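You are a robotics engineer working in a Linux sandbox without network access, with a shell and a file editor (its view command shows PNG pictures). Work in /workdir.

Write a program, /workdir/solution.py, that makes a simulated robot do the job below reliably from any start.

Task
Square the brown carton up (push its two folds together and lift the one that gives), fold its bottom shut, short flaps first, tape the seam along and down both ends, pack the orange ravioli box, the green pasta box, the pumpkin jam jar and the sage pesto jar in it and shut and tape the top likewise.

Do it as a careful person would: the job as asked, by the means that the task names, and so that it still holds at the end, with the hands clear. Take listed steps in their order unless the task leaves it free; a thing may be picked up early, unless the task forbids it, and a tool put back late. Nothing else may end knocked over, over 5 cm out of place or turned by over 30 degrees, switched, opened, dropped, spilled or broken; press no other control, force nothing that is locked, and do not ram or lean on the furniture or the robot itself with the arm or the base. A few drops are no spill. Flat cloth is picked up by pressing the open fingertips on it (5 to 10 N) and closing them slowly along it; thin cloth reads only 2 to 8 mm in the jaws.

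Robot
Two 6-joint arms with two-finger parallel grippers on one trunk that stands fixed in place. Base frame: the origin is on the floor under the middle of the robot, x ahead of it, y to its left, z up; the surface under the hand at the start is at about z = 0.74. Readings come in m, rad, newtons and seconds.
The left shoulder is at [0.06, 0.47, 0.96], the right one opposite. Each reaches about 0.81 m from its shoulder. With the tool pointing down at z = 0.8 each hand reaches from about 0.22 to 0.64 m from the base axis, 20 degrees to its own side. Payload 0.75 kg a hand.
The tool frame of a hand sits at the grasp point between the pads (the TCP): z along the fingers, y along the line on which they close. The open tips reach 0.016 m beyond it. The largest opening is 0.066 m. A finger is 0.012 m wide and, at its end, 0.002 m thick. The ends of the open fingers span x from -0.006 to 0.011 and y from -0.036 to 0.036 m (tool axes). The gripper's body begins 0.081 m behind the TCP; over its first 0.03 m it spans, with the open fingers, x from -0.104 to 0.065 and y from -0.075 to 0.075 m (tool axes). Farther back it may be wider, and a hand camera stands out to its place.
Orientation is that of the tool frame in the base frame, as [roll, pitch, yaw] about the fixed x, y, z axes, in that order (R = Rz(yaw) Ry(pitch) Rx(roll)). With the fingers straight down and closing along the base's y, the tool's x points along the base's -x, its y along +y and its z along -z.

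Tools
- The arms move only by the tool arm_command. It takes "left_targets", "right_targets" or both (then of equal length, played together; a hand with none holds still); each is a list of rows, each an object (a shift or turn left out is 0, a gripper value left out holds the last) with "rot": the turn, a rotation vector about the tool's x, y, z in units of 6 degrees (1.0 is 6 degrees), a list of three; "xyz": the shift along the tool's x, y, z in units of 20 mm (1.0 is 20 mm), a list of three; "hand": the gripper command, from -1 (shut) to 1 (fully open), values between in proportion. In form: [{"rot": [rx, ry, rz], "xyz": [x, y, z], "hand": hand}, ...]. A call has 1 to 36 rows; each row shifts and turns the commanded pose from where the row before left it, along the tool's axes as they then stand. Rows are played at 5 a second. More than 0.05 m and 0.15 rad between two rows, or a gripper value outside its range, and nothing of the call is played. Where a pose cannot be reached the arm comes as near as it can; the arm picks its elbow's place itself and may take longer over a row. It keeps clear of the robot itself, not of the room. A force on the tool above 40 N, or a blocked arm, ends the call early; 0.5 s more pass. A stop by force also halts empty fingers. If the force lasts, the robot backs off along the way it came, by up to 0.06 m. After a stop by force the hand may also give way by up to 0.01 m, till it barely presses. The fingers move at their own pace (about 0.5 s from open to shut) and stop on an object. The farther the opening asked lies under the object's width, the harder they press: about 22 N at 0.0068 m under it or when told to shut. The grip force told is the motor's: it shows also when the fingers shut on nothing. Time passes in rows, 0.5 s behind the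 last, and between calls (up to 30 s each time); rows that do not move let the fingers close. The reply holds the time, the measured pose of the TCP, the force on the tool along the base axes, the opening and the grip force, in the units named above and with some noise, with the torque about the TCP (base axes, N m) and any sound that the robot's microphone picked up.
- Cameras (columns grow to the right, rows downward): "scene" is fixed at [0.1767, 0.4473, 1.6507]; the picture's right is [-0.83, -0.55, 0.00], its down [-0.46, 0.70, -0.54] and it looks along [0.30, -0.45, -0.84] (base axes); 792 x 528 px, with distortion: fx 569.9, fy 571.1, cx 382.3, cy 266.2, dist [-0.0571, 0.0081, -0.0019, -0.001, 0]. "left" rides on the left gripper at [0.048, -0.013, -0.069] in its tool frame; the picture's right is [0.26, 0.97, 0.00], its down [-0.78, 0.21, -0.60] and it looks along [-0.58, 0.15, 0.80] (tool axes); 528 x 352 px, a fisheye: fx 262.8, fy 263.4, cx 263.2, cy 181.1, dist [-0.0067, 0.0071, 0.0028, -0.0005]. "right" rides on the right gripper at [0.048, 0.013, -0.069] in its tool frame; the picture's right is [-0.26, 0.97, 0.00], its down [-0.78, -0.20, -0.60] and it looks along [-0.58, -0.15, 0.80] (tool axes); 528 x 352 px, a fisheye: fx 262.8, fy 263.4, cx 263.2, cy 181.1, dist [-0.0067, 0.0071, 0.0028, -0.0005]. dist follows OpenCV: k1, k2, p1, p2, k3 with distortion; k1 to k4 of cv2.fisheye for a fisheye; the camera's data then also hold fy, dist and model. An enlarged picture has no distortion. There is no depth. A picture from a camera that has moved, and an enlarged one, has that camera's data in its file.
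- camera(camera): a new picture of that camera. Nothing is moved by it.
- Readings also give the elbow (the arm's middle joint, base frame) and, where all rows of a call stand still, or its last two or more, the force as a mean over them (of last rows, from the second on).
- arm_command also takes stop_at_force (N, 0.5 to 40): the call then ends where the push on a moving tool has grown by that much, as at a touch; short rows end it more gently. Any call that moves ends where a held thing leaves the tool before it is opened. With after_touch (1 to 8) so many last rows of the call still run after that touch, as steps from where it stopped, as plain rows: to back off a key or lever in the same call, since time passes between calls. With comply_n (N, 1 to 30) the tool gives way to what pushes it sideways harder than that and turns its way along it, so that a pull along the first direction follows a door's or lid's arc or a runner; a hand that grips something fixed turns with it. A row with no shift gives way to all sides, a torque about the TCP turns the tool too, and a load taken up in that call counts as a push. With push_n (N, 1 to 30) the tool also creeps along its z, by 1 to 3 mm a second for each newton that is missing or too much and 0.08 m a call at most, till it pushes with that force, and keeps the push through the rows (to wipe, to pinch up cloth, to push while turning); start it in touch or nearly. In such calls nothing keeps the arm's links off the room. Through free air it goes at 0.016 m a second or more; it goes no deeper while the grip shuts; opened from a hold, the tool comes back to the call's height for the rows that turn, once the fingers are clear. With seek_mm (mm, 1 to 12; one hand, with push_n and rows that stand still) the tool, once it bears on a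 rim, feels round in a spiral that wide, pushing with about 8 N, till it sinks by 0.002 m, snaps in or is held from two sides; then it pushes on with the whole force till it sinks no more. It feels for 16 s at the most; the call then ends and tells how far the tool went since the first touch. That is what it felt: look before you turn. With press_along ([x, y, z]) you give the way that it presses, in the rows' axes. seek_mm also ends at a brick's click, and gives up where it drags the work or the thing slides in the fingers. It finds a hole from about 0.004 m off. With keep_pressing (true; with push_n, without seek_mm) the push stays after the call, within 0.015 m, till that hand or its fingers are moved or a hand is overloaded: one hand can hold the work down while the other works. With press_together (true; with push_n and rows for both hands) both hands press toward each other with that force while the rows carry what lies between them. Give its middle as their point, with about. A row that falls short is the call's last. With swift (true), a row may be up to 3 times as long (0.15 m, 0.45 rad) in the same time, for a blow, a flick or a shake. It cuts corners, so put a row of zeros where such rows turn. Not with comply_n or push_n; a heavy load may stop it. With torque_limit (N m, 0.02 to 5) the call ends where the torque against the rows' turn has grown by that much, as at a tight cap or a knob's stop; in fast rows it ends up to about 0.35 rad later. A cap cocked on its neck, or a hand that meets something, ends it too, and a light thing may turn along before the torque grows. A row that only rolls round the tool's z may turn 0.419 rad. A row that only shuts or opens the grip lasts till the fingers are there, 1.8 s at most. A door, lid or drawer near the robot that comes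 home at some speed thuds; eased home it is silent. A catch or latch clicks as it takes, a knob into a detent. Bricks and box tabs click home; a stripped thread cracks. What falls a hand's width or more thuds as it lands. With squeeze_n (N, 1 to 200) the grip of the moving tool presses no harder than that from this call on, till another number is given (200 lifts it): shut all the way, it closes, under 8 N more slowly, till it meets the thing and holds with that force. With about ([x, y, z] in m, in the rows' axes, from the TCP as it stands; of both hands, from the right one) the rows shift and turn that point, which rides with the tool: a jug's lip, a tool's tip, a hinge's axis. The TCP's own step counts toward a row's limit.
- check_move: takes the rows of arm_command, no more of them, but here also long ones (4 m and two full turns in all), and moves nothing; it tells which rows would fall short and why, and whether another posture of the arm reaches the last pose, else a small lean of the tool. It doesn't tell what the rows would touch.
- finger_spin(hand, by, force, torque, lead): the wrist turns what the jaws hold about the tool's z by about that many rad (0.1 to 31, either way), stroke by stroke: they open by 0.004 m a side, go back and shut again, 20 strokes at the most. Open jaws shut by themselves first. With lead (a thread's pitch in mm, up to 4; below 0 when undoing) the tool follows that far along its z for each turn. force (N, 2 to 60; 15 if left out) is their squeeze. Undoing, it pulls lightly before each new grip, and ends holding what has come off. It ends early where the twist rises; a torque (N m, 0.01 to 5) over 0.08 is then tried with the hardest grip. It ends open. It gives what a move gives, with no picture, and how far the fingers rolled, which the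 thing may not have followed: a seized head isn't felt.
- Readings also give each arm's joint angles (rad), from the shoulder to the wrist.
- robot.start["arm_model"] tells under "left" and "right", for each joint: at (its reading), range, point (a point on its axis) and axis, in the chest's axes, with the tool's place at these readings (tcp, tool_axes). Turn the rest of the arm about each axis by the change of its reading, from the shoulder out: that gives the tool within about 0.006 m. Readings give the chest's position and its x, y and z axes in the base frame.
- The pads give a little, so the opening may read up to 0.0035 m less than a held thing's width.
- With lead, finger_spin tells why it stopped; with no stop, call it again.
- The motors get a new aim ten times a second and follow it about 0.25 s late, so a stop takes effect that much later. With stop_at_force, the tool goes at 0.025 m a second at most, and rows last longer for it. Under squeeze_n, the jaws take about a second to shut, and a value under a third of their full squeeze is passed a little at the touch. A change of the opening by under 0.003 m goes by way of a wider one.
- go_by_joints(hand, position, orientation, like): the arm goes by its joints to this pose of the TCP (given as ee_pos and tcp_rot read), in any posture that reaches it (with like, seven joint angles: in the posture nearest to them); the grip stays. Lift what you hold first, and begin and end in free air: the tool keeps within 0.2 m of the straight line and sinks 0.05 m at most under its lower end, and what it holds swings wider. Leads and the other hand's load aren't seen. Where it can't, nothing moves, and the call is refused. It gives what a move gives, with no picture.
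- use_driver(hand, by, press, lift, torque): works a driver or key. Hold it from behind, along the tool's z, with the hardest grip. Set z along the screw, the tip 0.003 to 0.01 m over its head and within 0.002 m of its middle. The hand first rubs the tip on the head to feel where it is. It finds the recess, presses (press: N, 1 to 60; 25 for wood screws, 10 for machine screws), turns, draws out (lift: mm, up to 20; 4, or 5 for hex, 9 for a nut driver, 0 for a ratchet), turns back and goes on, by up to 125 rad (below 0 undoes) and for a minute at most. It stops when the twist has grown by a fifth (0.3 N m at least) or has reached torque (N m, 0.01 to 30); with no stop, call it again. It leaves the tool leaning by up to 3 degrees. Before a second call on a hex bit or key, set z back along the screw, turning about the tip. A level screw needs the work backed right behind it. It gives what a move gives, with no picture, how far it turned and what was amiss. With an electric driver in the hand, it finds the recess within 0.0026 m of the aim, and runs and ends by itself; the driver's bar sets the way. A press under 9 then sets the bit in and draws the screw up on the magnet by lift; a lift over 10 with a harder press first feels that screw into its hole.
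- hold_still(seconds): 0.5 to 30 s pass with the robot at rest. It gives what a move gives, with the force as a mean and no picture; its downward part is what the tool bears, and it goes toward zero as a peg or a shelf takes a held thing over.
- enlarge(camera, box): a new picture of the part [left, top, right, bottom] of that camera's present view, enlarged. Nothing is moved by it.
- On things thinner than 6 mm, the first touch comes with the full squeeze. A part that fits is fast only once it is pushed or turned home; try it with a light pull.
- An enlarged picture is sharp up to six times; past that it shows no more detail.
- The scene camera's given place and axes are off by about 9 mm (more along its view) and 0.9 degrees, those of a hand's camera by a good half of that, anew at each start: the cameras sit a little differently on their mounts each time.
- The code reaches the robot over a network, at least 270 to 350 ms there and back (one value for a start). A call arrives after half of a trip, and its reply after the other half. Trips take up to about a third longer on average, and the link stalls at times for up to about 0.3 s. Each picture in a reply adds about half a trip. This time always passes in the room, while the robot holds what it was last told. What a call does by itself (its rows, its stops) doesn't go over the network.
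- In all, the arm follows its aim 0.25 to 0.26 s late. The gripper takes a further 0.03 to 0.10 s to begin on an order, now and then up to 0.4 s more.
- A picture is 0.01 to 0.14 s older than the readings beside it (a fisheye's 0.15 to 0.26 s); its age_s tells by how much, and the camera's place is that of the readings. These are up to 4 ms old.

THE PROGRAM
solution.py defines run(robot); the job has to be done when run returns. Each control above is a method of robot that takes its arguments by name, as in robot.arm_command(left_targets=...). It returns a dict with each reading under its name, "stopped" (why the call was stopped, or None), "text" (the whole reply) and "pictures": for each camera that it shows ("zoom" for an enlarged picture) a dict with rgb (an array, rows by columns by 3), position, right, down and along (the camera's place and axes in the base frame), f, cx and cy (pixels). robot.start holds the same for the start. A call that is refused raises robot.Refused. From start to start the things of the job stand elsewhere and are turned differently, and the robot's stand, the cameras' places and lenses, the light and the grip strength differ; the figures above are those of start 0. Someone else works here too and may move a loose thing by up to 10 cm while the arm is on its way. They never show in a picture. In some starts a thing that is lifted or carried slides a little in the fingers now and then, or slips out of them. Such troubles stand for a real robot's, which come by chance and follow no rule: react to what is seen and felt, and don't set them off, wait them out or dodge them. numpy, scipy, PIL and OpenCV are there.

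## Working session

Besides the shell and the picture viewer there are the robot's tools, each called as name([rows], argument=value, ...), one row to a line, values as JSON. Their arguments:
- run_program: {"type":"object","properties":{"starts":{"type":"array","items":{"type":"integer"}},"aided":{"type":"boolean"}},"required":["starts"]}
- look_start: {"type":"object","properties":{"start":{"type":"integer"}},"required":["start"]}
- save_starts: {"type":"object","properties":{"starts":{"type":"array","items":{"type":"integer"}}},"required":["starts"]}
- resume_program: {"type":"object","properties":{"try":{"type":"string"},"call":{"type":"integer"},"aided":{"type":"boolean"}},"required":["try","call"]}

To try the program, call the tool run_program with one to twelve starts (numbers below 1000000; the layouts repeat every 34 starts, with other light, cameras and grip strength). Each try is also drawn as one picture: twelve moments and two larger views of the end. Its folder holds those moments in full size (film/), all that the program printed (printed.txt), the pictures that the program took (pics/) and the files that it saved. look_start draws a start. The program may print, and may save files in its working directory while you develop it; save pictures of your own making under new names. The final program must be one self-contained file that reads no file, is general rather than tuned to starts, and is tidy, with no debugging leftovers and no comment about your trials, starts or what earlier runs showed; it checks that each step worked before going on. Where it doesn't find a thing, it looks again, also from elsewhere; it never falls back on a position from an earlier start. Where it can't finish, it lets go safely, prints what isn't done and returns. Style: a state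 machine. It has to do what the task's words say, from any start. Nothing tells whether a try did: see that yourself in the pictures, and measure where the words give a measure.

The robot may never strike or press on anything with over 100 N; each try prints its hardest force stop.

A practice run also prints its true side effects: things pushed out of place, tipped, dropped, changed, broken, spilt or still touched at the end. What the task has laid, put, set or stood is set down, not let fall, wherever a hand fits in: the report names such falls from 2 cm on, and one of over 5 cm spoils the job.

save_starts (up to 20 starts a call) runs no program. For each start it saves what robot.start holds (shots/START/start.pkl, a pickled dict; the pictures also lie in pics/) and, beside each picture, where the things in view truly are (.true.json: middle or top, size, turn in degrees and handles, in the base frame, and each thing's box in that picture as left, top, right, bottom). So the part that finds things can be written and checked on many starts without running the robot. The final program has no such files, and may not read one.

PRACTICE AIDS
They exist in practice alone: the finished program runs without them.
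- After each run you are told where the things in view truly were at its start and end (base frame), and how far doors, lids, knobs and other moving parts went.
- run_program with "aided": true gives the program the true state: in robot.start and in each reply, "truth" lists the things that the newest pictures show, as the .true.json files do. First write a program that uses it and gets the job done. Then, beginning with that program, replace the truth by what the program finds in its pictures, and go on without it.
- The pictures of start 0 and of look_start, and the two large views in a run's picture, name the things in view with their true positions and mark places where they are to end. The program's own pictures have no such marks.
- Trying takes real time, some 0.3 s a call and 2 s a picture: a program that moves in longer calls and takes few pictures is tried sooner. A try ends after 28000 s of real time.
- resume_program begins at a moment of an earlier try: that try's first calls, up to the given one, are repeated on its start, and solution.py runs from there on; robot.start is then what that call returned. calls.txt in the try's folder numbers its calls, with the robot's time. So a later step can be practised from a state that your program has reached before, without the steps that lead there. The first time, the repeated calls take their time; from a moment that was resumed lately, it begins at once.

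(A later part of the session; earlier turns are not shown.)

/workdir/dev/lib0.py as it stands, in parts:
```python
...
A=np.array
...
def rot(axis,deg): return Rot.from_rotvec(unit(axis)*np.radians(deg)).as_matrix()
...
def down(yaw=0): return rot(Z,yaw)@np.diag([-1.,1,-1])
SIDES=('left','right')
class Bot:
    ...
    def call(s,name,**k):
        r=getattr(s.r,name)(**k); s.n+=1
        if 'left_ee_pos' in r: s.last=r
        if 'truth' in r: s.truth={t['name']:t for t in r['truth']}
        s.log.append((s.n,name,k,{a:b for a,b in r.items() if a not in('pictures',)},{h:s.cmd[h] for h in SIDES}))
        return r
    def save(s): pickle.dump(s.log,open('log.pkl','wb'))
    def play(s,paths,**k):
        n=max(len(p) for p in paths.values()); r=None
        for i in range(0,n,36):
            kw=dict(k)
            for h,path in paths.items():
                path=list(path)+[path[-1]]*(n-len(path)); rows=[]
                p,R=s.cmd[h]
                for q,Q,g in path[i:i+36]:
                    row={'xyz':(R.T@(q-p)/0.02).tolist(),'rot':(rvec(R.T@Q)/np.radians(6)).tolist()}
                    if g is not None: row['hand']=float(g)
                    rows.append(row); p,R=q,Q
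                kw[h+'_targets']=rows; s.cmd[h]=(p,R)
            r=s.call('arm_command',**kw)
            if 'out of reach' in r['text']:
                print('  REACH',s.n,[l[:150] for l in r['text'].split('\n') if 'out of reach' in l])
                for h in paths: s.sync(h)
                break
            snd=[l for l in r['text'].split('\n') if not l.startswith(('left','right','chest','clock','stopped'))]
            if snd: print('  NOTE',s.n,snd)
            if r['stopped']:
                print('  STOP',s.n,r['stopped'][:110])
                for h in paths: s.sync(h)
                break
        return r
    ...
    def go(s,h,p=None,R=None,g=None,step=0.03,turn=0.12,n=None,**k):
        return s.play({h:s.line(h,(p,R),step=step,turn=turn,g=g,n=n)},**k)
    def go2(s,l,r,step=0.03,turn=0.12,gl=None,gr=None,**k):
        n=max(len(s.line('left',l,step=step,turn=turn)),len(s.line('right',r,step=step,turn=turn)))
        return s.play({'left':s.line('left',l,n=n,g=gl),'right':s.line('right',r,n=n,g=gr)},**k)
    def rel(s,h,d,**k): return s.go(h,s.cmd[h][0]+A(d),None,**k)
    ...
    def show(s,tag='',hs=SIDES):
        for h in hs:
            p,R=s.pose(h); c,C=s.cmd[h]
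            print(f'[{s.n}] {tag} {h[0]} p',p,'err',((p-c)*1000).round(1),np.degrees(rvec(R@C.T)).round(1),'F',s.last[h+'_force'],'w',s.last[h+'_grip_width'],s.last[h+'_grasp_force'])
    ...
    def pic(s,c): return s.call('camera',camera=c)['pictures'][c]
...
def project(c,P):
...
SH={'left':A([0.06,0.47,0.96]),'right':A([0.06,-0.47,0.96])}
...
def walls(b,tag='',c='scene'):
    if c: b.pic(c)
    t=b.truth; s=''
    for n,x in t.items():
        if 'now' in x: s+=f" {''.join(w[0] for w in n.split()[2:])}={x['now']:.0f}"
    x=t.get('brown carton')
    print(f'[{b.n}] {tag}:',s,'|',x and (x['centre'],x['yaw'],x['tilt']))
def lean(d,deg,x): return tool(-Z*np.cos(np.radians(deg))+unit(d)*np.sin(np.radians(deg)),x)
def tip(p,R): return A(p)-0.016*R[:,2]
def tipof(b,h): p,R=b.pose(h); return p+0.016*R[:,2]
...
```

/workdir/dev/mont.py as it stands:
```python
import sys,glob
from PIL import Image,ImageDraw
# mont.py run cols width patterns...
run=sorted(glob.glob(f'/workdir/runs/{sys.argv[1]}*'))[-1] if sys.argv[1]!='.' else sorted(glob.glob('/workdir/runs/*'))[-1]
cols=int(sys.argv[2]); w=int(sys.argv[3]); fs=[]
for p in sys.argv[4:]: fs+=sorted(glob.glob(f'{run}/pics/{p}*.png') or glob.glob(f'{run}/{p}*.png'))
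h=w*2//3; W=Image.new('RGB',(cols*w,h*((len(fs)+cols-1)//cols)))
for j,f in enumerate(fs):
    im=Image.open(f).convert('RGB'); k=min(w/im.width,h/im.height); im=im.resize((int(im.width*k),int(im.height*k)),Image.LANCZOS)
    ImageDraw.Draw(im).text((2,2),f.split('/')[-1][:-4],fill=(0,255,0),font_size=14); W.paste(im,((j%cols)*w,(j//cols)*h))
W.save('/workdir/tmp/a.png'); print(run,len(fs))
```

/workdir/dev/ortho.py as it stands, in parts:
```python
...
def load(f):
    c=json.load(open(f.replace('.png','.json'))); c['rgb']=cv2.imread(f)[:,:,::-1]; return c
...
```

```bash
cd /workdir && sed -i "s/('left','right','chest','clock','stopped')/('left','right','chest','clock','stopped','stops so far')/" dev/lib0.py && cat > dev/e7.py <<'E'
def lw(b,tag):
    b.pic('scene'); t=b.truth; x=t.get('brown carton'); n=[t[k]['now'] for k in('brown carton left wall','brown carton right wall') if k in t]
    bw=t.get('brown carton back wall',{})
    print(f'[{b.n}] t={b.last["clock"]:.0f}',tag,n[0],bw.get('pivot'),x and (x['centre'],x['tilt']))
    return n[0],A(bw['pivot'])
def main(b):
    u,v=X,Y
    RL=lean(-v,55,-Z)
    b.go('left',[0.35,0.25,1.0],down(0))
    R=down(0)
    for goal in (110,130,150):
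        th,C=lw(b,'before'); a=np.radians(th); B=C-0.15*(-np.cos(a)*v+np.sin(a)*Z)
        arc=lambda t,r:B+r*(-np.cos(np.radians(t))*v+np.sin(np.radians(t))*Z)
        b.go('right',arc(th,0.15)+v*0.015+Z*0.05,R,g=0.2)
        b.go('right',arc(th,0.15)+v*0.015+Z*0.02); b.show('on',['right'])
        ts=np.linspace(th,goal,5)
        for t0,t in zip(ts,ts[1:]):
            b.play({'right':[(arc(s,0.15)+v*0.02+Z*0.003,R,None) for s in np.linspace(t0,t,5)]}); b.show('',['right']); lw(b,f'{t:.0f}')
        b.rel('right',[0,0,0.08],step=0.01); lw(b,'free')
        break
E
./mk -r 014 37 dev/e7.py
```

```text
runs/014_start2 arm_command
```

resume_program(try="runs/014_start2", call=37, aided=true)

```text
start 2: the program ran to its end; ended at 93 s after 15 calls; force stops 0; side effects: none; picture: runs/015_start2/film.png
truly, at the start (base frame, m): brown carton middle [0.475, -0.11, 0.742], turned -90.0 degrees; orange ravioli box middle [0.513, 0.098, 0.768], turned -179.0 degrees; brown carton inside top [0.43, -0.11, 0.818], turned -90.0 degrees; green pasta box middle [0.511, 0.193, 0.768], turned -179.0 degrees; pumpkin jam jar middle [0.557, 0.299, 0.772], turned -179.0 degrees; sage pesto jar middle [0.461, 0.297, 0.772], turned -179.0 degrees; brown carton left bottom flap middle [0.39, -0.075, 0.748], turned to 0.0 degrees (shut 90.0, open 0.0); brown carton front bottom flap middle [0.386, -0.11, 0.742], turned to 0.0 degrees (shut 90.0, open 0.0); brown carton back bottom flap middle [0.386, -0.26, 0.751], turned to 0.0 degrees (shut 90.0, open 0.0); brown carton left wall middle [0.475, -0.075, 0.748], turned to 2.0 degrees (shut 90.0, open 0.0); gift board middle [0.511, 0.203, 0.744], turned -179.0 degrees; brown carton right bottom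 flap middle [0.39, -0.295, 0.744], turned to -0.0 degrees (shut 90.0, open 0.0); brown carton back wall middle [0.475, -0.26, 0.751], turned to 178.0 degrees (shut 90.0, open 0.0); brown carton right wall middle [0.475, -0.295, 0.744], turned to 2.0 degrees (shut 90.0, open 0.0); brown carton left top flap middle [0.56, -0.075, 0.748], turned to 0.0 degrees (shut 90.0, open 0.0); brown carton front top flap middle [0.564, -0.11, 0.742], turned to 0.0 degrees (shut 90.0, open 0.0)
truly, at the end (base frame, m): orange ravioli box middle [0.493, 0.112, 0.768], turned 178.0 degrees; brown carton inside top [0.428, -0.098, 0.818], turned -92.0 degrees; green pasta box middle [0.51, 0.191, 0.768], turned -179.0 degrees; pumpkin jam jar middle [0.557, 0.297, 0.772], turned -179.0 degrees; brown carton back wall middle [0.468, -0.212, 0.845], turned to 138.4 degrees (shut 90.0, open 0.0); brown carton back bottom flap middle [0.38, -0.208, 0.845], turned to 0.0 degrees (shut 90.0, open 0.0); brown carton back top flap middle [0.557, -0.215, 0.845], turned to 0.0 degrees (shut 90.0, open 0.0); brown carton left wall middle [0.475, -0.045, 0.795], turned to 41.6 degrees (shut 90.0, open 0.0); brown carton right wall middle [0.466, -0.267, 0.792], turned to 41.6 degrees (shut 90.0, open 0.0); brown carton left bottom flap middle [0.39, -0.041, 0.795], turned to 0.0 degrees (shut 90.0, open 0.0); brown carton right bottom flap middle [0.381, -0.264, 0.792], turned to -0.0 degrees (shut 90.0, open 0.0); brown carton left top flap middle [0.56, -0.048, 0.795], turned to -0.1 degrees (shut 90.0, open 0.0); brown carton right top flap middle [0.551, -0.27, 0.792], turned to 0.3 degrees (shut 90.0, open 0.0); brown carton front bottom flap middle [0.384, -0.096, 0.742], turned to 0.0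 degrees (shut 90.0, open 0.0); gift board middle [0.51, 0.201, 0.744], turned -179.0 degrees; carton leaflet middle [0.795, -0.18, 0.873], turned -90.0 degrees
truly, parts that move: brown carton left bottom flap turns from 90 (shut) to 0 (open) degrees: 0 at the start, 0 to 0 on the way, 0 at the end; brown carton front bottom flap turns from 90 (shut) to 0 (open) degrees: 0 at the start, 0 to 0 on the way, 0 at the end; brown carton back bottom flap turns from 90 (shut) to 0 (open) degrees: 0 at the start, 0 to 0 on the way, 0 at the end; brown carton left wall turns from 90 (shut) to 0 (open) degrees: 2 at the start, 2 to 95.3 on the way, 41.6 at the end; brown carton right bottom flap turns from 90 (shut) to 0 (open) degrees: -0 at the start, -0 to -0 on the way, -0 at the end; brown carton back wall turns from 90 (shut) to 0 (open) degrees: 178 at the start, 84.7 to 178 on the way, 138.4 at the end; brown carton right wall turns from 90 (shut) to 0 (open) degrees: 2 at the start, 2 to 95.3 on the way, 41.6 at the end; brown carton left top flap turns from 90 (shut) to 0 (open) degrees: 0 at the start, -0.1 to 0 on the way, -0.1 at the end
[40] t=76 before 46.0 [0.466, -0.326, 0.852] None
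[42] on r p [ 0.4678 -0.3101  0.8773] err [1.8 0.9 5.3] [ 0.7 -0.6 -0.1] F [2.3, 0.7, 4.2] w 0.0402 0.1
[43]  r p [ 0.4642 -0.2724  0.88  ] err [-1.8 -0.2  0.5] [ 0.6 -0.3 -0. ] F [-10.0, -4.7, 0.1] w 0.0402 0.0
[44] t=83 62 41.6 [0.464, -0.322, 0.843] None
[45]  r p [ 0.4635 -0.2336  0.8945] err [-2.5 -0.6  0.7] [ 0.6 -0.2 -0.1] F [-10.2, -6.1, -1.5] w 0.0402 0.0
[46] t=85 78 41.6 [0.464, -0.322, 0.843] None
[47]  r p [ 0.464  -0.1927  0.898 ] err [-2.  -1.4  1.3] [ 0.5 -0.2 -0.1] F [-10.9, -7.5, -1.4] w 0.0402 0.1
[48] t=88 94 41.6 [0.464, -0.322, 0.843] None
[49]  r p [ 0.4651 -0.1517  0.89  ] err [-0.9 -1.2  1.9] [ 0.4 -0.2 -0.1] F [-11.6, -9.8, -2.3] w 0.0402 0.0
[50] t=90 110 41.6 [0.464, -0.322, 0.843] None
[52] t=93 free 41.6 [0.464, -0.322, 0.843] None
```

```bash
cd /workdir && for r in runs/00[3-6]* runs/009* runs/01[0-3]*; do echo $r $(ls $r/pics | grep png | tr '\n' ' '); done; ls tmp
```

```text
runs/003_start1 000_left.png 000_right.png 000_scene.png 001_zoom.png 002_zoom.png 003_zoom.png 004_zoom.png 005_zoom.png 006_zoom.png
runs/004_start33 000_left.png 000_right.png 000_scene.png 008_right.png 010_right.png 013_right.png 015_right.png 018_right.png 022_right.png 026_right.png 027_zoom.png
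runs/005_start2 000_left.png 000_right.png 000_scene.png 004_left.png 005_right.png 014_zoom.png
runs/006_start2 000_left.png 000_right.png 000_scene.png 003_zoom.png 006_zoom.png 008_zoom.png
runs/009_start11 000_left.png 000_right.png 000_scene.png 002_right.png 010_right.png 014_right.png 015_zoom.png 018_right.png 019_zoom.png 027_zoom.png 032_zoom.png
runs/010_start11 015_scene.png 017_right.png 020_right.png 029_zoom.png 034_zoom.png 037_zoom.png
runs/011_start11 018_scene.png 020_right.png 031_zoom.png 036_zoom.png 038_zoom.png
runs/012_start11 021_right.png 023_scene.png 033_zoom.png 037_zoom.png 040_zoom.png
runs/013_start11 022_right.png 023_scene.png 031_zoom.png 035_zoom.png 038_zoom.png
a.png
mont0.png
mont1.png
mont2.png
```

```bash
cd /workdir && python3 - <<'E'
from PIL import Image
fs=['runs/003_start1/pics/00%d_zoom.png'%i for i in (1,2,3,4)]+['runs/004_start33/pics/027_zoom.png','runs/013_start11/pics/031_zoom.png']
W=Image.new('RGB',(1584,1048*3//2))
for j,f in enumerate(fs): W.paste(Image.open(f).convert('RGB'),((j%2)*792,(j//2)*524))
W.resize((1400,1389)).save('tmp/a.png')
E
```

```text
(no output)
```

View /workdir/tmp/a.png

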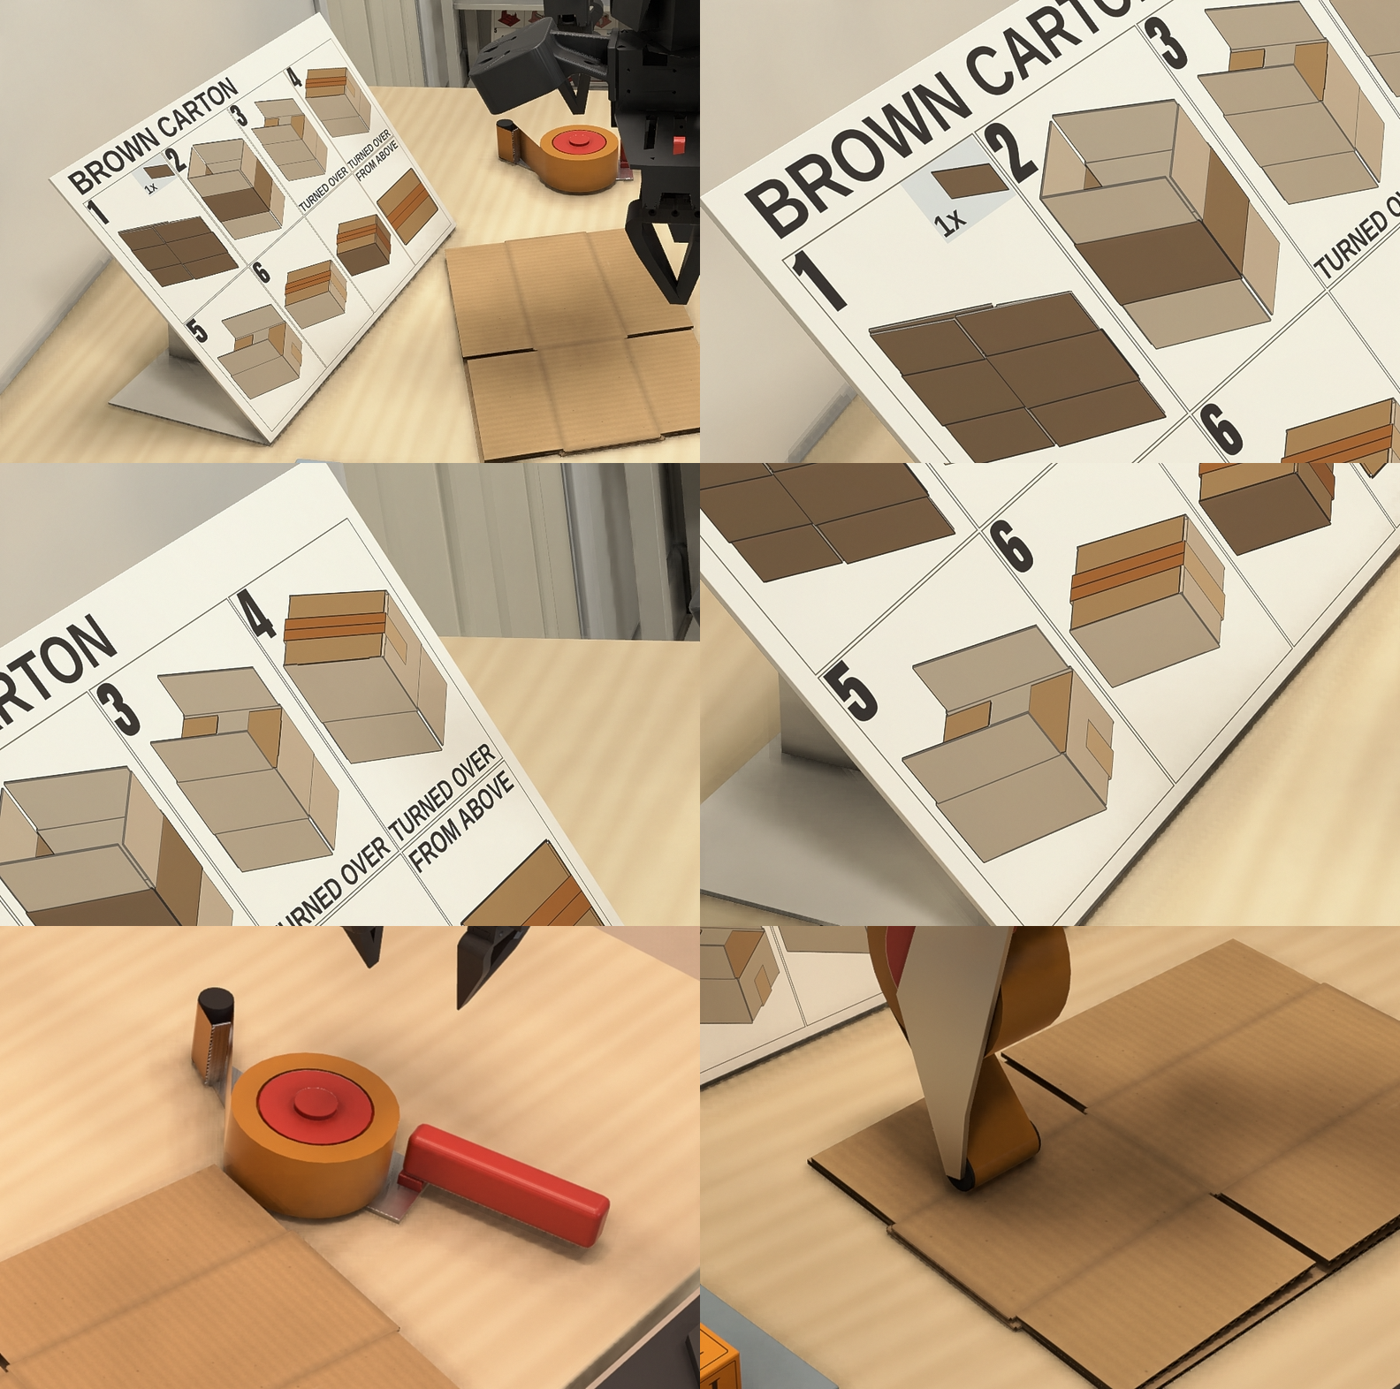

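```bash
cd /workdir && cat dev/ortho.py; cat > dev/lay.py <<'E'
import sys,json,glob,pickle; sys.path.insert(0,'dev')
from lib0 import *
def truth(s):
    T={}
    for f in glob.glob(f'shots/{s}/pics/*.true.json'):
        d=json.load(open(f))
        for t in (d if isinstance(d,list) else d.get('things',d)): T[t['name']]=t
    return T
if __name__=='__main__':
    tiles=[]
    for s in range(34):
        st=pickle.load(open(f'shots/{s}/start.pkl','rb')); c=st['pictures']['scene']; T=truth(s); k=200
        xs=0.95-np.arange(190)/k; ys=0.6-np.arange(270)/k; P=np.stack(np.broadcast_arrays(xs[:,None],ys[None],0.74),-1).reshape(-1,3)
        uv=project(c,P).reshape(190,270,2).astype('f4'); im=cv2.remap(c['rgb'],uv[...,0],uv[...,1],1)
        px=lambda p:(int((0.6-p[1])*k),int((0.95-p[0])*k))
        for n,t in T.items():
            if 'size' in t and 'centre' in t:
                R=rot(Z,t['yaw']); a,b=t['size'][:2]; cc=A(t['centre'])
                if n=='brown carton': cc=cc+R[:,0]*0.075; a,b=0.37,0.255
                cv2.polylines(im,[A([px(cc+R@[i*a/2,j*b/2,0]) for i,j in((1,1),(1,-1),(-1,-1),(-1,1))])],1,(0,255,255) if 'carton' in n else (255,0,255))
        cv2.circle(im,px([0.35,0]),3,(255,0,0),-1); cv2.circle(im,px(SH['left']),int(.65*k),(0,255,0)); cv2.putText(im,str(s),(2,14),0,.5,(255,255,0),2); tiles.append(im)
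    tiles+=[tiles[0]*0]*2
    cv2.imwrite('tmp/a.png',np.vstack([np.hstack(tiles[i:i+6]) for i in range(0,36,6)])[:,:,::-1])
E
python3 dev/lay.py
```

```text
import sys,json; sys.path.insert(0,'/workdir/dev')
from lib0 import *
def load(f):
    c=json.load(open(f.replace('.png','.json'))); c['rgb']=cv2.imread(f)[:,:,::-1]; return c
def ortho(c,o,ex,ey,w,h,res):
    i,j=np.meshgrid(np.arange(-w/2,w/2,res),np.arange(h/2,-h/2,-res))
    P=A(o)+i[...,None]*ex+j[...,None]*ey; uv=project(c,P.reshape(-1,3)).reshape(*i.shape,2).astype(np.float32)
    return cv2.remap(np.ascontiguousarray(c['rgb']),uv[...,0],uv[...,1],cv2.INTER_CUBIC)
def grid(im,res,step=0.02):
    h,w=im.shape[:2]; s=step/res
    for a in range(-30,31):
        for b in range(-30,31):
            cv2.circle(im,(int(w/2+a*s),int(h/2+b*s)),2 if a and b else 3,(0,0,255) if a and b else (0,200,0),-1)
    return im
```

View /workdir/tmp/a.png

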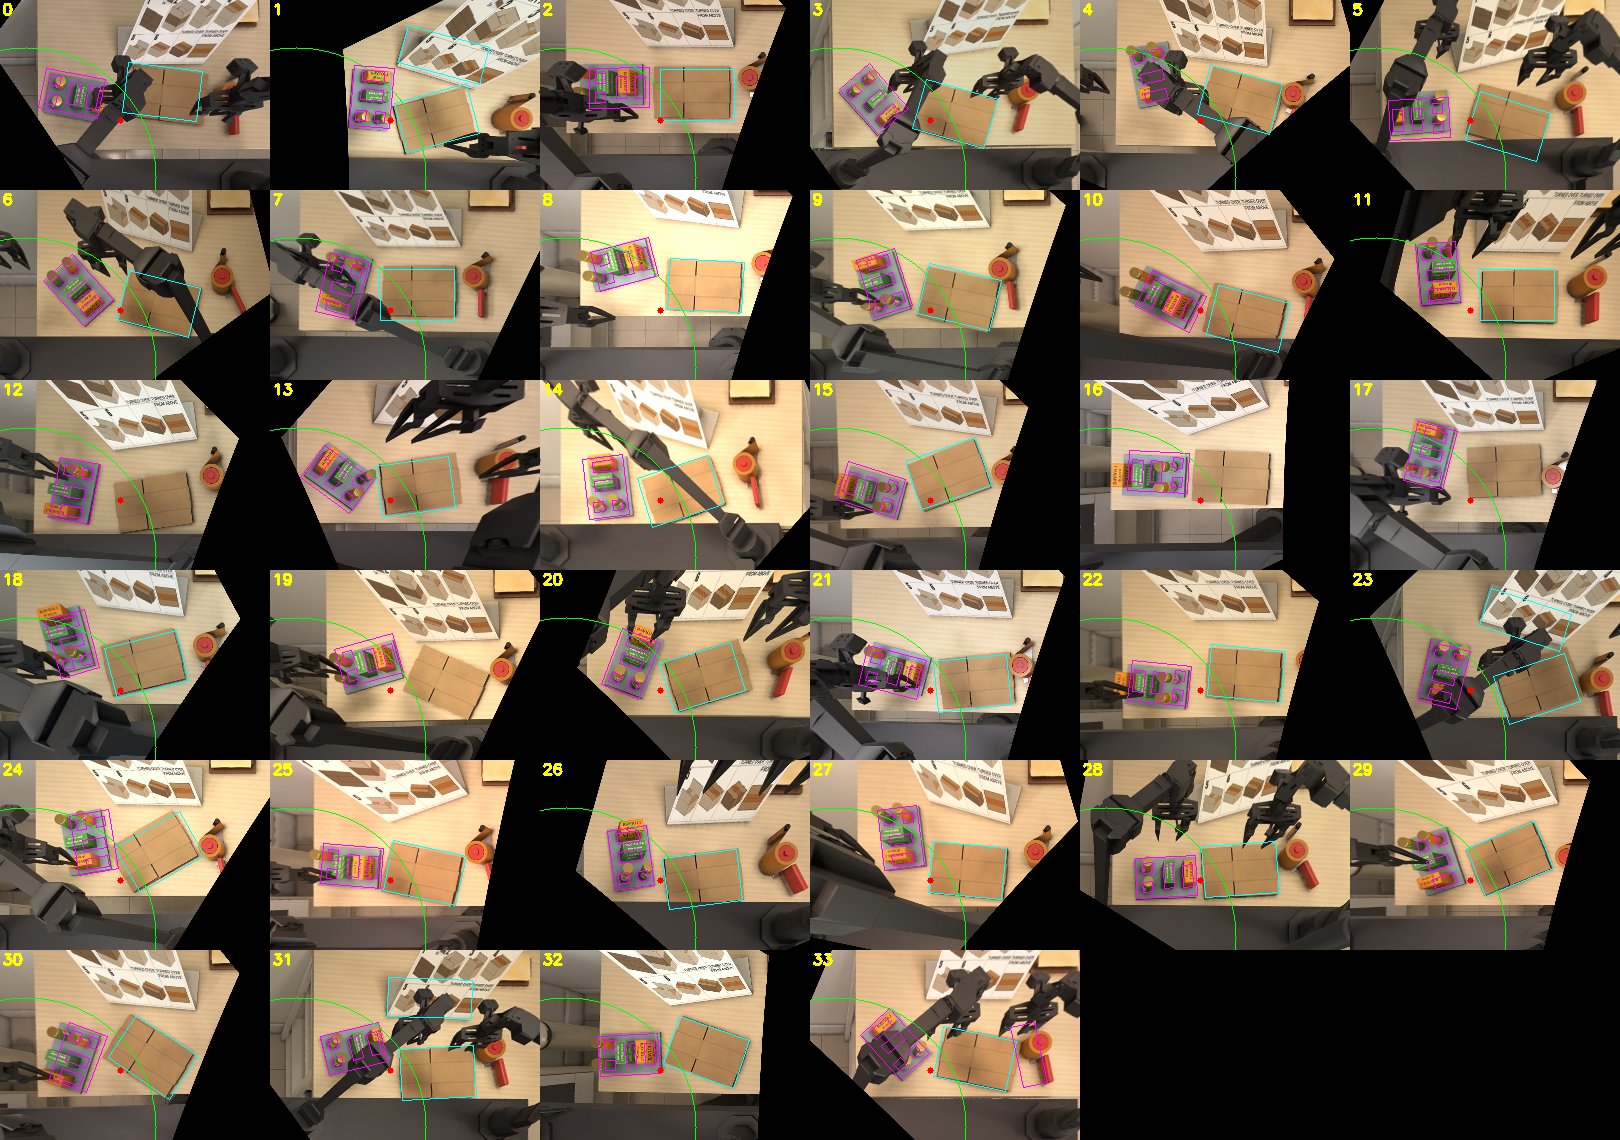

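```bash
cd /workdir
cat > dev/e8.py <<'E'
def foldtool(d,deg,thin):
    # pushing along d; thin: closing line in the push plane
    u=np.cross(d,Z)
    if thin: return lean(d,deg,u if u[0]<0 else -u)
    return lean(d,deg,-d)
def attempt(b,tag,L,R,zl=0,zr=0):
    b.pic('scene'); t=b.truth['brown carton']; c=A(t['centre']); c[2]=0.74; u=rot(Z,t['yaw']+90)@X; v=np.cross(Z,u)
    RL=foldtool(-v,*L[:2]); RR=foldtool(v,*R[:2])
    P={'left':c+v*0.135,'right':c-v*0.285}; Q={'left':RL,'right':RR}; D={'left':-v,'right':v}
    b.go2((tip(P['left']+Z*0.07,RL),RL),(tip(P['right']+Z*0.07,RR),RR),gl=L[2],gr=R[2])
    b.go2((tip(P['left']+Z*0.01,RL),RL),(tip(P['right']+Z*0.01,RR),RR))
    b.go2((b.cmd['left'][0]-Z*0.022,None),(b.cmd['right'][0]-Z*0.022,None),n=3)
    z0={h:tipof(b,h)[2] for h in SIDES}; zt={'left':z0['left']+zl,'right':z0['right']+zr}
    print(tag,'touch',z0)
    def step(dv,dz=0):
        zt['right']+=dz; g={}
        for h in SIDES:
            e=tipof(b,h); m=D[h]*dv-u*((e-P[h])@u)*0.7+Z*np.clip((zt[h]-e[2])*0.8,-0.006,0.006)
            if h=='left' and abs(e[2]-zt[h])<0.001: m[2]=0
            g[h]=(b.cmd[h][0]+m,None)
        r=b.go2(g['left'],g['right'],n=1)
        d=(tipof(b,'left')-tipof(b,'right')); F=[A(b.last[h+'_force']) for h in SIDES]
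        return np.linalg.norm(d),F[0]@v,-F[1]@v,d[2]
    b.go2((b.cmd['left'][0]+Z*0.008,None),(b.cmd['right'][0]+Z*0.008,None),n=1)
    out=[]
    for i in range(16):
        d,fl,fr,dz=step(0.005); out.append(f'{d*1000:.0f}/{fl:.0f},{fr:.0f}')
        if d<0.36 or fr>22 or fl>22: break
    out.append('|')
    for i in range(6):
        if d<0.36: break
        d,fl,fr,dz=step(0.001,0.004); out.append(f'{d*1000:.0f}/{fl:.0f},{fr:.0f},z{-dz*1000:.0f}')
    print('  ',' '.join(out)); walls(b,tag)
    if d<0.36: return True
    for i in range(3): step(-0.003,-0.008)
    b.go2((b.cmd['left'][0]+v*0.025,None),(b.cmd['right'][0]-v*0.025,None))
    b.go2((b.cmd['left'][0]+Z*0.06,None),(b.cmd['right'][0]+Z*0.06,None))
def main(b):
    for a in [('thin25/wide5',(25,1,-1),(5,0,0.2),0,0.003),('wide25/wide30',(25,0,0.2),(30,0,0.2),0,0.003),('thin25/thin25',(25,1,-1),(25,1,-1),0,0.007),('wide10/wide10',(10,0,-1),(10,0,-1),0,0.003)]:
        if attempt(b,*a): break
E
./mk dev/e8.py
```

```text
(no output)
```

run_program(starts=[14], aided=true)

```text
start 14: the program ran to its end; ended at 16 s after 12 calls; force stops 1, the hardest at 46 N; side effects: pc carton back is still touched; picture: runs/016_start14/film.png
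truly, at the start (base frame, m): brown carton middle [0.369, -0.03, 0.742], turned -72.0 degrees; orange ravioli box middle [0.518, 0.282, 0.768], turned -83.0 degrees; brown carton inside top [0.327, -0.044, 0.818], turned -72.0 degrees; green pasta box middle [0.424, 0.271, 0.768], turned -83.0 degrees; pumpkin jam jar middle [0.314, 0.306, 0.772], turned -83.0 degrees; sage pesto jar middle [0.325, 0.211, 0.772], turned -83.0 degrees; gift board middle [0.414, 0.27, 0.744], turned -83.0 degrees; brown carton left wall middle [0.358, 0.004, 0.748], turned to 2.0 degrees (shut 90.0, open 0.0); brown carton left bottom flap middle [0.278, -0.023, 0.748], turned to 0.0 degrees (shut 90.0, open 0.0); brown carton front bottom flap middle [0.285, -0.058, 0.742], turned to 0.0 degrees (shut 90.0, open 0.0); brown carton left top flap middle [0.439, 0.031, 0.748], turned to 0.0 degrees (shut 90.0, open 0.0); brown carton front top flap middle [0.454, -0.002, 0.742], turned to 0.0 degrees (shut 90.0, open 0.0); brown carton back wall middle [0.417, -0.172, 0.751], turned to 178.0 degrees (shut 90.0, open 0.0); brown carton back bottom flap middle [0.332, -0.2, 0.751], turned to 0.0 degrees (shut 90.0, open 0.0); brown carton back top flap middle [0.501, -0.144, 0.751], turned to 0.0 degrees (shut 90.0, open 0.0); brown carton right bottom flap middle [0.347, -0.232, 0.744], turned to -0.0 degrees (shut 90.0, open 0.0)
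truly, at the end (base frame, m): brown carton middle [0.369, -0.021, 0.742], turned -73.0 degrees; orange ravioli box middle [0.518, 0.282, 0.768], turned -83.0 degrees; brown carton inside top [0.326, -0.034, 0.818], turned -73.0 degrees; green pasta box middle [0.424, 0.271, 0.768], turned -83.0 degrees; pumpkin jam jar middle [0.314, 0.306, 0.772], turned -83.0 degrees; sage pesto jar middle [0.327, 0.209, 0.772], turned -83.0 degrees; brown carton left wall middle [0.359, 0.012, 0.748], turned to 2.0 degrees (shut 90.0, open 0.0); brown carton right wall middle [0.423, -0.198, 0.744], turned to 2.0 degrees (shut 90.0, open 0.0); brown carton left bottom flap middle [0.277, -0.012, 0.748], turned to 0.0 degrees (shut 90.0, open 0.0); brown carton left top flap middle [0.44, 0.037, 0.748], turned to 0.0 degrees (shut 90.0, open 0.0); brown carton back wall middle [0.413, -0.165, 0.751], turned to 178.0 degrees (shut 90.0, open 0.0); brown carton right bottom flap middle [0.342, -0.223, 0.744], turned to -0.0 degrees (shut 90.0, open 0.0); brown carton front bottom flap middle [0.284, -0.047, 0.742], turned to 0.0 degrees (shut 90.0, open 0.0); brown carton front top flap middle [0.454, 0.005, 0.742], turned to 0.0 degrees (shut 90.0, open 0.0); brown carton back top flap middle [0.498, -0.139, 0.751], turned to 0.0 degrees (shut 90.0, open 0.0); brown carton back bottom flap middle [0.328, -0.19, 0.751], turned to 0.0 degrees (shut 90.0, open 0.0)
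truly, parts that move: brown carton left wall turns from 90 (shut) to 0 (open) degrees: 2 at the start, 2 to 2 on the way, 2 at the end; brown carton left bottom flap turns from 90 (shut) to 0 (open) degrees: 0 at the start, 0 to 0 on the way, 0 at the end; brown carton front bottom flap turns from 90 (shut) to 0 (open) degrees: 0 at the start, 0 to 0 on the way, 0 at the end; brown carton left top flap turns from 90 (shut) to 0 (open) degrees: 0 at the start, 0 to 0 on the way, 0 at the end; brown carton front top flap turns from 90 (shut) to 0 (open) degrees: 0 at the start, 0 to 0 on the way, 0 at the end; brown carton back wall turns from 90 (shut) to 0 (open) degrees: 178 at the start, 178 to 178 on the way, 178 at the end; brown carton back bottom flap turns from 90 (shut) to 0 (open) degrees: 0 at the start, 0 to 0 on the way, 0 at the end; brown carton back top flap turns from 90 (shut) to 0 (open) degrees: 0 at the start, 0 to 0 on the way, 0 at the end
  STOP 4 stopped in row 1 (left hand): the force on the tool passed its limit at 46 N (the readings are from after the 
thin25/wide5 touch {'left': np.float64(0.748364060470426), 'right': np.float64(0.7403856898614466)}
   410/3,-1 398/5,1 386/7,1 376/8,1 367/8,1 355/8,2 |
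[12] thin25/wide5:  lw=2 lbf=0 ltf=0 bw=178 rbf=-0 fbf=0 ftf=0 btf=0 bbf=0 | ([0.369, -0.021, 0.742], -73.0, 0)
```

```bash
cd /workdir && python3 - <<'E'
import pickle,numpy as np
for e in pickle.load(open('runs/016_start14/log.pkl','rb')):
    r=e[3]
    if 'left_ee_pos' in r: print(e[0],e[1],r['left_ee_pos'],e[4]['left'][0].round(4),r['left_force'],'|',r['right_ee_pos'],r['right_force'])
E
python3 dev/mont.py 016 2 700 'film/04*' 'film/11*'
```

```text
2 arm_command [0.3263, 0.1097, 0.8266] [0.3252 0.1048 0.8245] [-4.9, 6.2, 3.6] | [0.4578, -0.2985, 0.8324] [1.5, 0.9, 3.7]
3 arm_command [0.3294, 0.1046, 0.7701] [0.3252 0.1048 0.7645] [1.8, -1.9, 3.5] | [0.4593, -0.2984, 0.7733] [1.6, 1.1, 2.9]
4 arm_command [0.3309, 0.1015, 0.7627] [0.3252 0.1048 0.7425] [0.0, -1.0, 1.0] | [0.4586, -0.2986, 0.7563] [-2.4, -1.6, 4.6]
5 arm_command [0.3296, 0.1033, 0.7622] [0.3309 0.1015 0.7707] [3.3, -5.3, -6.7] | [0.4563, -0.2993, 0.7565] [1.9, 1.0, -4.6]
6 arm_command [0.3274, 0.1025, 0.762] [0.3299 0.0959 0.7707] [-2.4, 2.3, -3.5] | [0.4537, -0.2963, 0.7569] [0.9, 1.2, -5.8]
7 arm_command [0.3287, 0.0962, 0.766] [0.3304 0.0908 0.7707] [-3.3, 4.0, -1.3] | [0.4508, -0.2917, 0.757] [-0.1, -0.9, -6.0]
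8 arm_command [0.3311, 0.0891, 0.7704] [0.3314 0.0859 0.7681] [-4.6, 5.7, 1.8] | [0.4529, -0.286, 0.7599] [-2.5, -1.8, -5.2]
9 arm_command [0.3324, 0.084, 0.7661] [0.3322 0.0809 0.7621] [-5.0, 6.3, 5.5] | [0.4514, -0.2815, 0.7607] [-2.0, -1.8, -4.5]
10 arm_command [0.3331, 0.0787, 0.7634] [0.3333 0.076  0.7594] [-4.1, 7.4, 4.1] | [0.45, -0.2779, 0.761] [-2.3, -1.3, -3.1]
11 arm_command [0.3355, 0.0737, 0.7641] [0.3351 0.0713 0.7594] [-5.3, 6.9, 3.6] | [0.4478, -0.2725, 0.7612] [-2.4, -3.3, -2.0]
/workdir/runs/016_start14 2
```

View /workdir/tmp/a.png

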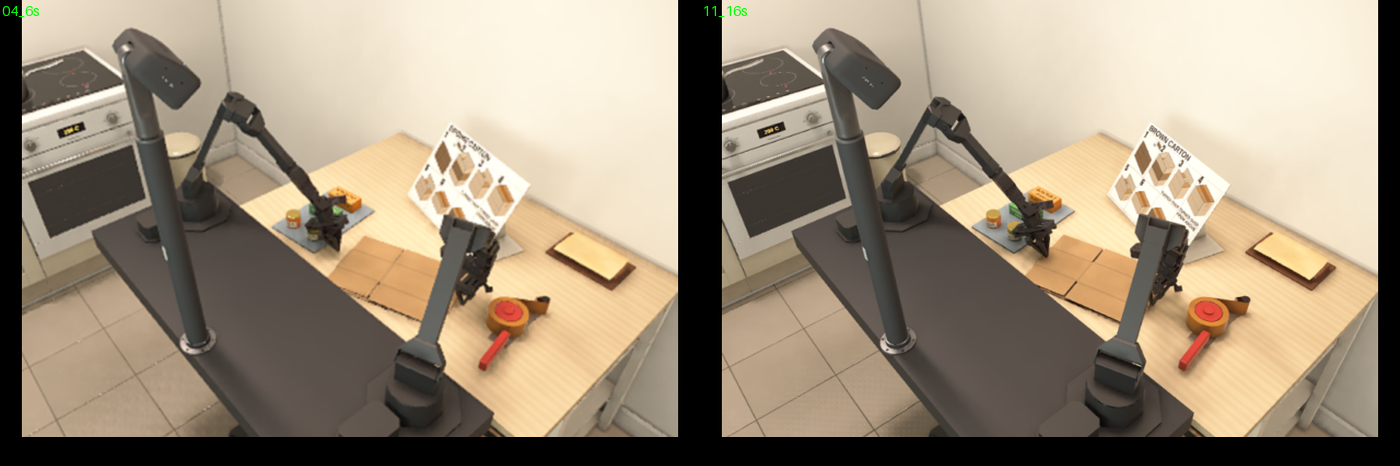

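```bash
cd /workdir
python3 - <<'E'
s=open('/workdir/dev/e8.py').read()
s=s.replace("b.go2((tip(P['left']+Z*0.01,RL),RL),(tip(P['right']+Z*0.01,RR),RR))","b.go2((tip(P['left']+Z*0.014,RL),RL),(tip(P['right']+Z*0.01,RR),RR))")
s=s.replace("(b.cmd['right'][0]-Z*0.022,None),n=3)","(b.cmd['right'][0]-Z*0.022,None),n=9)")
s=s.replace("if h=='left' and abs(e[2]-zt[h])<0.001: m[2]=0","if h=='left': m[2]=0")
s=s.replace("b.go2((b.cmd['left'][0]+Z*0.008,None),(b.cmd['right'][0]+Z*0.008,None),n=1)","b.go2((b.cmd['left'][0]+Z*0.004,None),(b.cmd['right'][0]+Z*0.008,None),n=1)")
s=s.replace("print(tag,'touch',z0)","print(tag,'touch',A(list(z0.values())))")
s=s.replace("d<0.36","d<0.355")
open('/workdir/dev/e8.py','w').write(s)
E
./mk dev/e8.py
```

```text
(no output)
```

run_program(starts=[14], aided=true)

```text
start 14: the program ran to its end; ended at 16 s after 12 calls; force stops 0; side effects: pc carton back is still touched; pc carton left is still touched; pc pesto is still touched; picture: runs/017_start14/film.png
truly, at the start (base frame, m): brown carton middle [0.369, -0.03, 0.742], turned -72.0 degrees; orange ravioli box middle [0.518, 0.282, 0.768], turned -83.0 degrees; brown carton inside top [0.327, -0.044, 0.818], turned -72.0 degrees; green pasta box middle [0.424, 0.271, 0.768], turned -83.0 degrees; pumpkin jam jar middle [0.314, 0.306, 0.772], turned -83.0 degrees; sage pesto jar middle [0.325, 0.211, 0.772], turned -83.0 degrees; gift board middle [0.414, 0.27, 0.744], turned -83.0 degrees; brown carton left wall middle [0.358, 0.004, 0.748], turned to 2.0 degrees (shut 90.0, open 0.0); brown carton left bottom flap middle [0.278, -0.023, 0.748], turned to 0.0 degrees (shut 90.0, open 0.0); brown carton front bottom flap middle [0.285, -0.058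, 0.742], turned to 0.0 degrees (shut 90.0, open 0.0); brown carton left top flap middle [0.439, 0.031, 0.748], turned to 0.0 degrees (shut 90.0, open 0.0); brown carton front top flap middle [0.454, -0.002, 0.742], turned to 0.0 degrees (shut 90.0, open 0.0); brown carton back wall middle [0.417, -0.172, 0.751], turned to 178.0 degrees (shut 90.0, open 0.0); brown carton back bottom flap middle [0.332, -0.2, 0.751], turned to 0.0 degrees (shut 90.0, open 0.0); brown carton back top flap middle [0.501, -0.144, 0.751], turned to 0.0 degrees (shut 90.0, open 0.0); brown carton right bottom flap middle [0.347, -0.232, 0.744], turned to -0.0 degrees (shut 90.0, open 0.0)
truly, at the end (base frame, m): brown carton middle [0.37, -0.02, 0.742], turned -73.0 degrees; orange ravioli box middle [0.519, 0.282, 0.768], turned -83.0 degrees; brown carton inside top [0.327, -0.033, 0.818], turned -73.0 degrees; green pasta box middle [0.424, 0.271, 0.768], turned -83.0 degrees; pumpkin jam jar middle [0.314, 0.306, 0.772], turned -83.0 degrees; sage pesto jar middle [0.328, 0.191, 0.78], turned -80.0 degrees; brown carton left wall middle [0.359, 0.013, 0.748], turned to 2.0 degrees (shut 90.0, open 0.0); brown carton right wall middle [0.424, -0.197, 0.744], turned to 2.0 degrees (shut 90.0, open 0.0); brown carton left bottom flap middle [0.278, -0.012, 0.748], turned to 0.0 degrees (shut 90.0, open 0.0); brown carton left top flap middle [0.441, 0.038, 0.748], turned to 0.0 degrees (shut 90.0, open 0.0); brown carton back wall middle [0.414, -0.163, 0.751], turned to 178.0 degrees (shut 90.0, open 0.0); brown carton right bottom flap middle [0.343, -0.222, 0.744], turned to -0.0 degrees (shut 90.0, open 0.0); brown carton front bottom flap middle [0.285, -0.046, 0.742], turned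 to 0.0 degrees (shut 90.0, open 0.0); brown carton front top flap middle [0.455, 0.006, 0.742], turned to 0.0 degrees (shut 90.0, open 0.0); brown carton back top flap middle [0.499, -0.137, 0.751], turned to 0.0 degrees (shut 90.0, open 0.0); brown carton back bottom flap middle [0.329, -0.19, 0.751], turned to 0.0 degrees (shut 90.0, open 0.0)
truly, parts that move: brown carton left wall turns from 90 (shut) to 0 (open) degrees: 2 at the start, 2 to 2 on the way, 2 at the end; brown carton left bottom flap turns from 90 (shut) to 0 (open) degrees: 0 at the start, 0 to 0 on the way, 0 at the end; brown carton front bottom flap turns from 90 (shut) to 0 (open) degrees: 0 at the start, 0 to 0 on the way, 0 at the end; brown carton left top flap turns from 90 (shut) to 0 (open) degrees: 0 at the start, 0 to 0 on the way, 0 at the end; brown carton front top flap turns from 90 (shut) to 0 (open) degrees: 0 at the start, 0 to 0 on the way, 0 at the end; brown carton back wall turns from 90 (shut) to 0 (open) degrees: 178 at the start, 178 to 178 on the way, 178 at the end; brown carton back bottom flap turns from 90 (shut) to 0 (open) degrees: 0 at the start, 0 to 0 on the way, 0 at the end; brown carton back top flap turns from 90 (shut) to 0 (open) degrees: 0 at the start, 0 to 0 on the way, 0 at the end
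thin25/wide5 touch [0.7483 0.7398]
   409/14,3 401/10,6 392/9,7 372/7,1 364/6,1 353/5,1 |
[12] thin25/wide5:  lw=2 lbf=0 ltf=0 bw=178 rbf=-0 fbf=0 ftf=0 btf=0 bbf=0 | ([0.37, -0.02, 0.742], -73.0, 0)
```

```bash
cd /workdir && python3 - <<'E'
s=open('/workdir/dev/e8.py').read()
s=s[:s.index('def main')]+'''def main(b):
    for a in [('wide25/wide5',(25,0,0.2),(5,0,0.2),0,0.003),('wide25/wide25',(25,0,0.2),(25,0,0.2),0,0.004),('wide10/wide15',(10,0,0.2),(15,0,0.2),0,0.001),('wide25/thin25',(25,0,0.2),(22,1,-1),0,0.007)]:
        if attempt(b,*a): break
'''
open('/workdir/dev/e8.py','w').write(s)
E
./mk dev/e8.py
```

```text
(no output)
```

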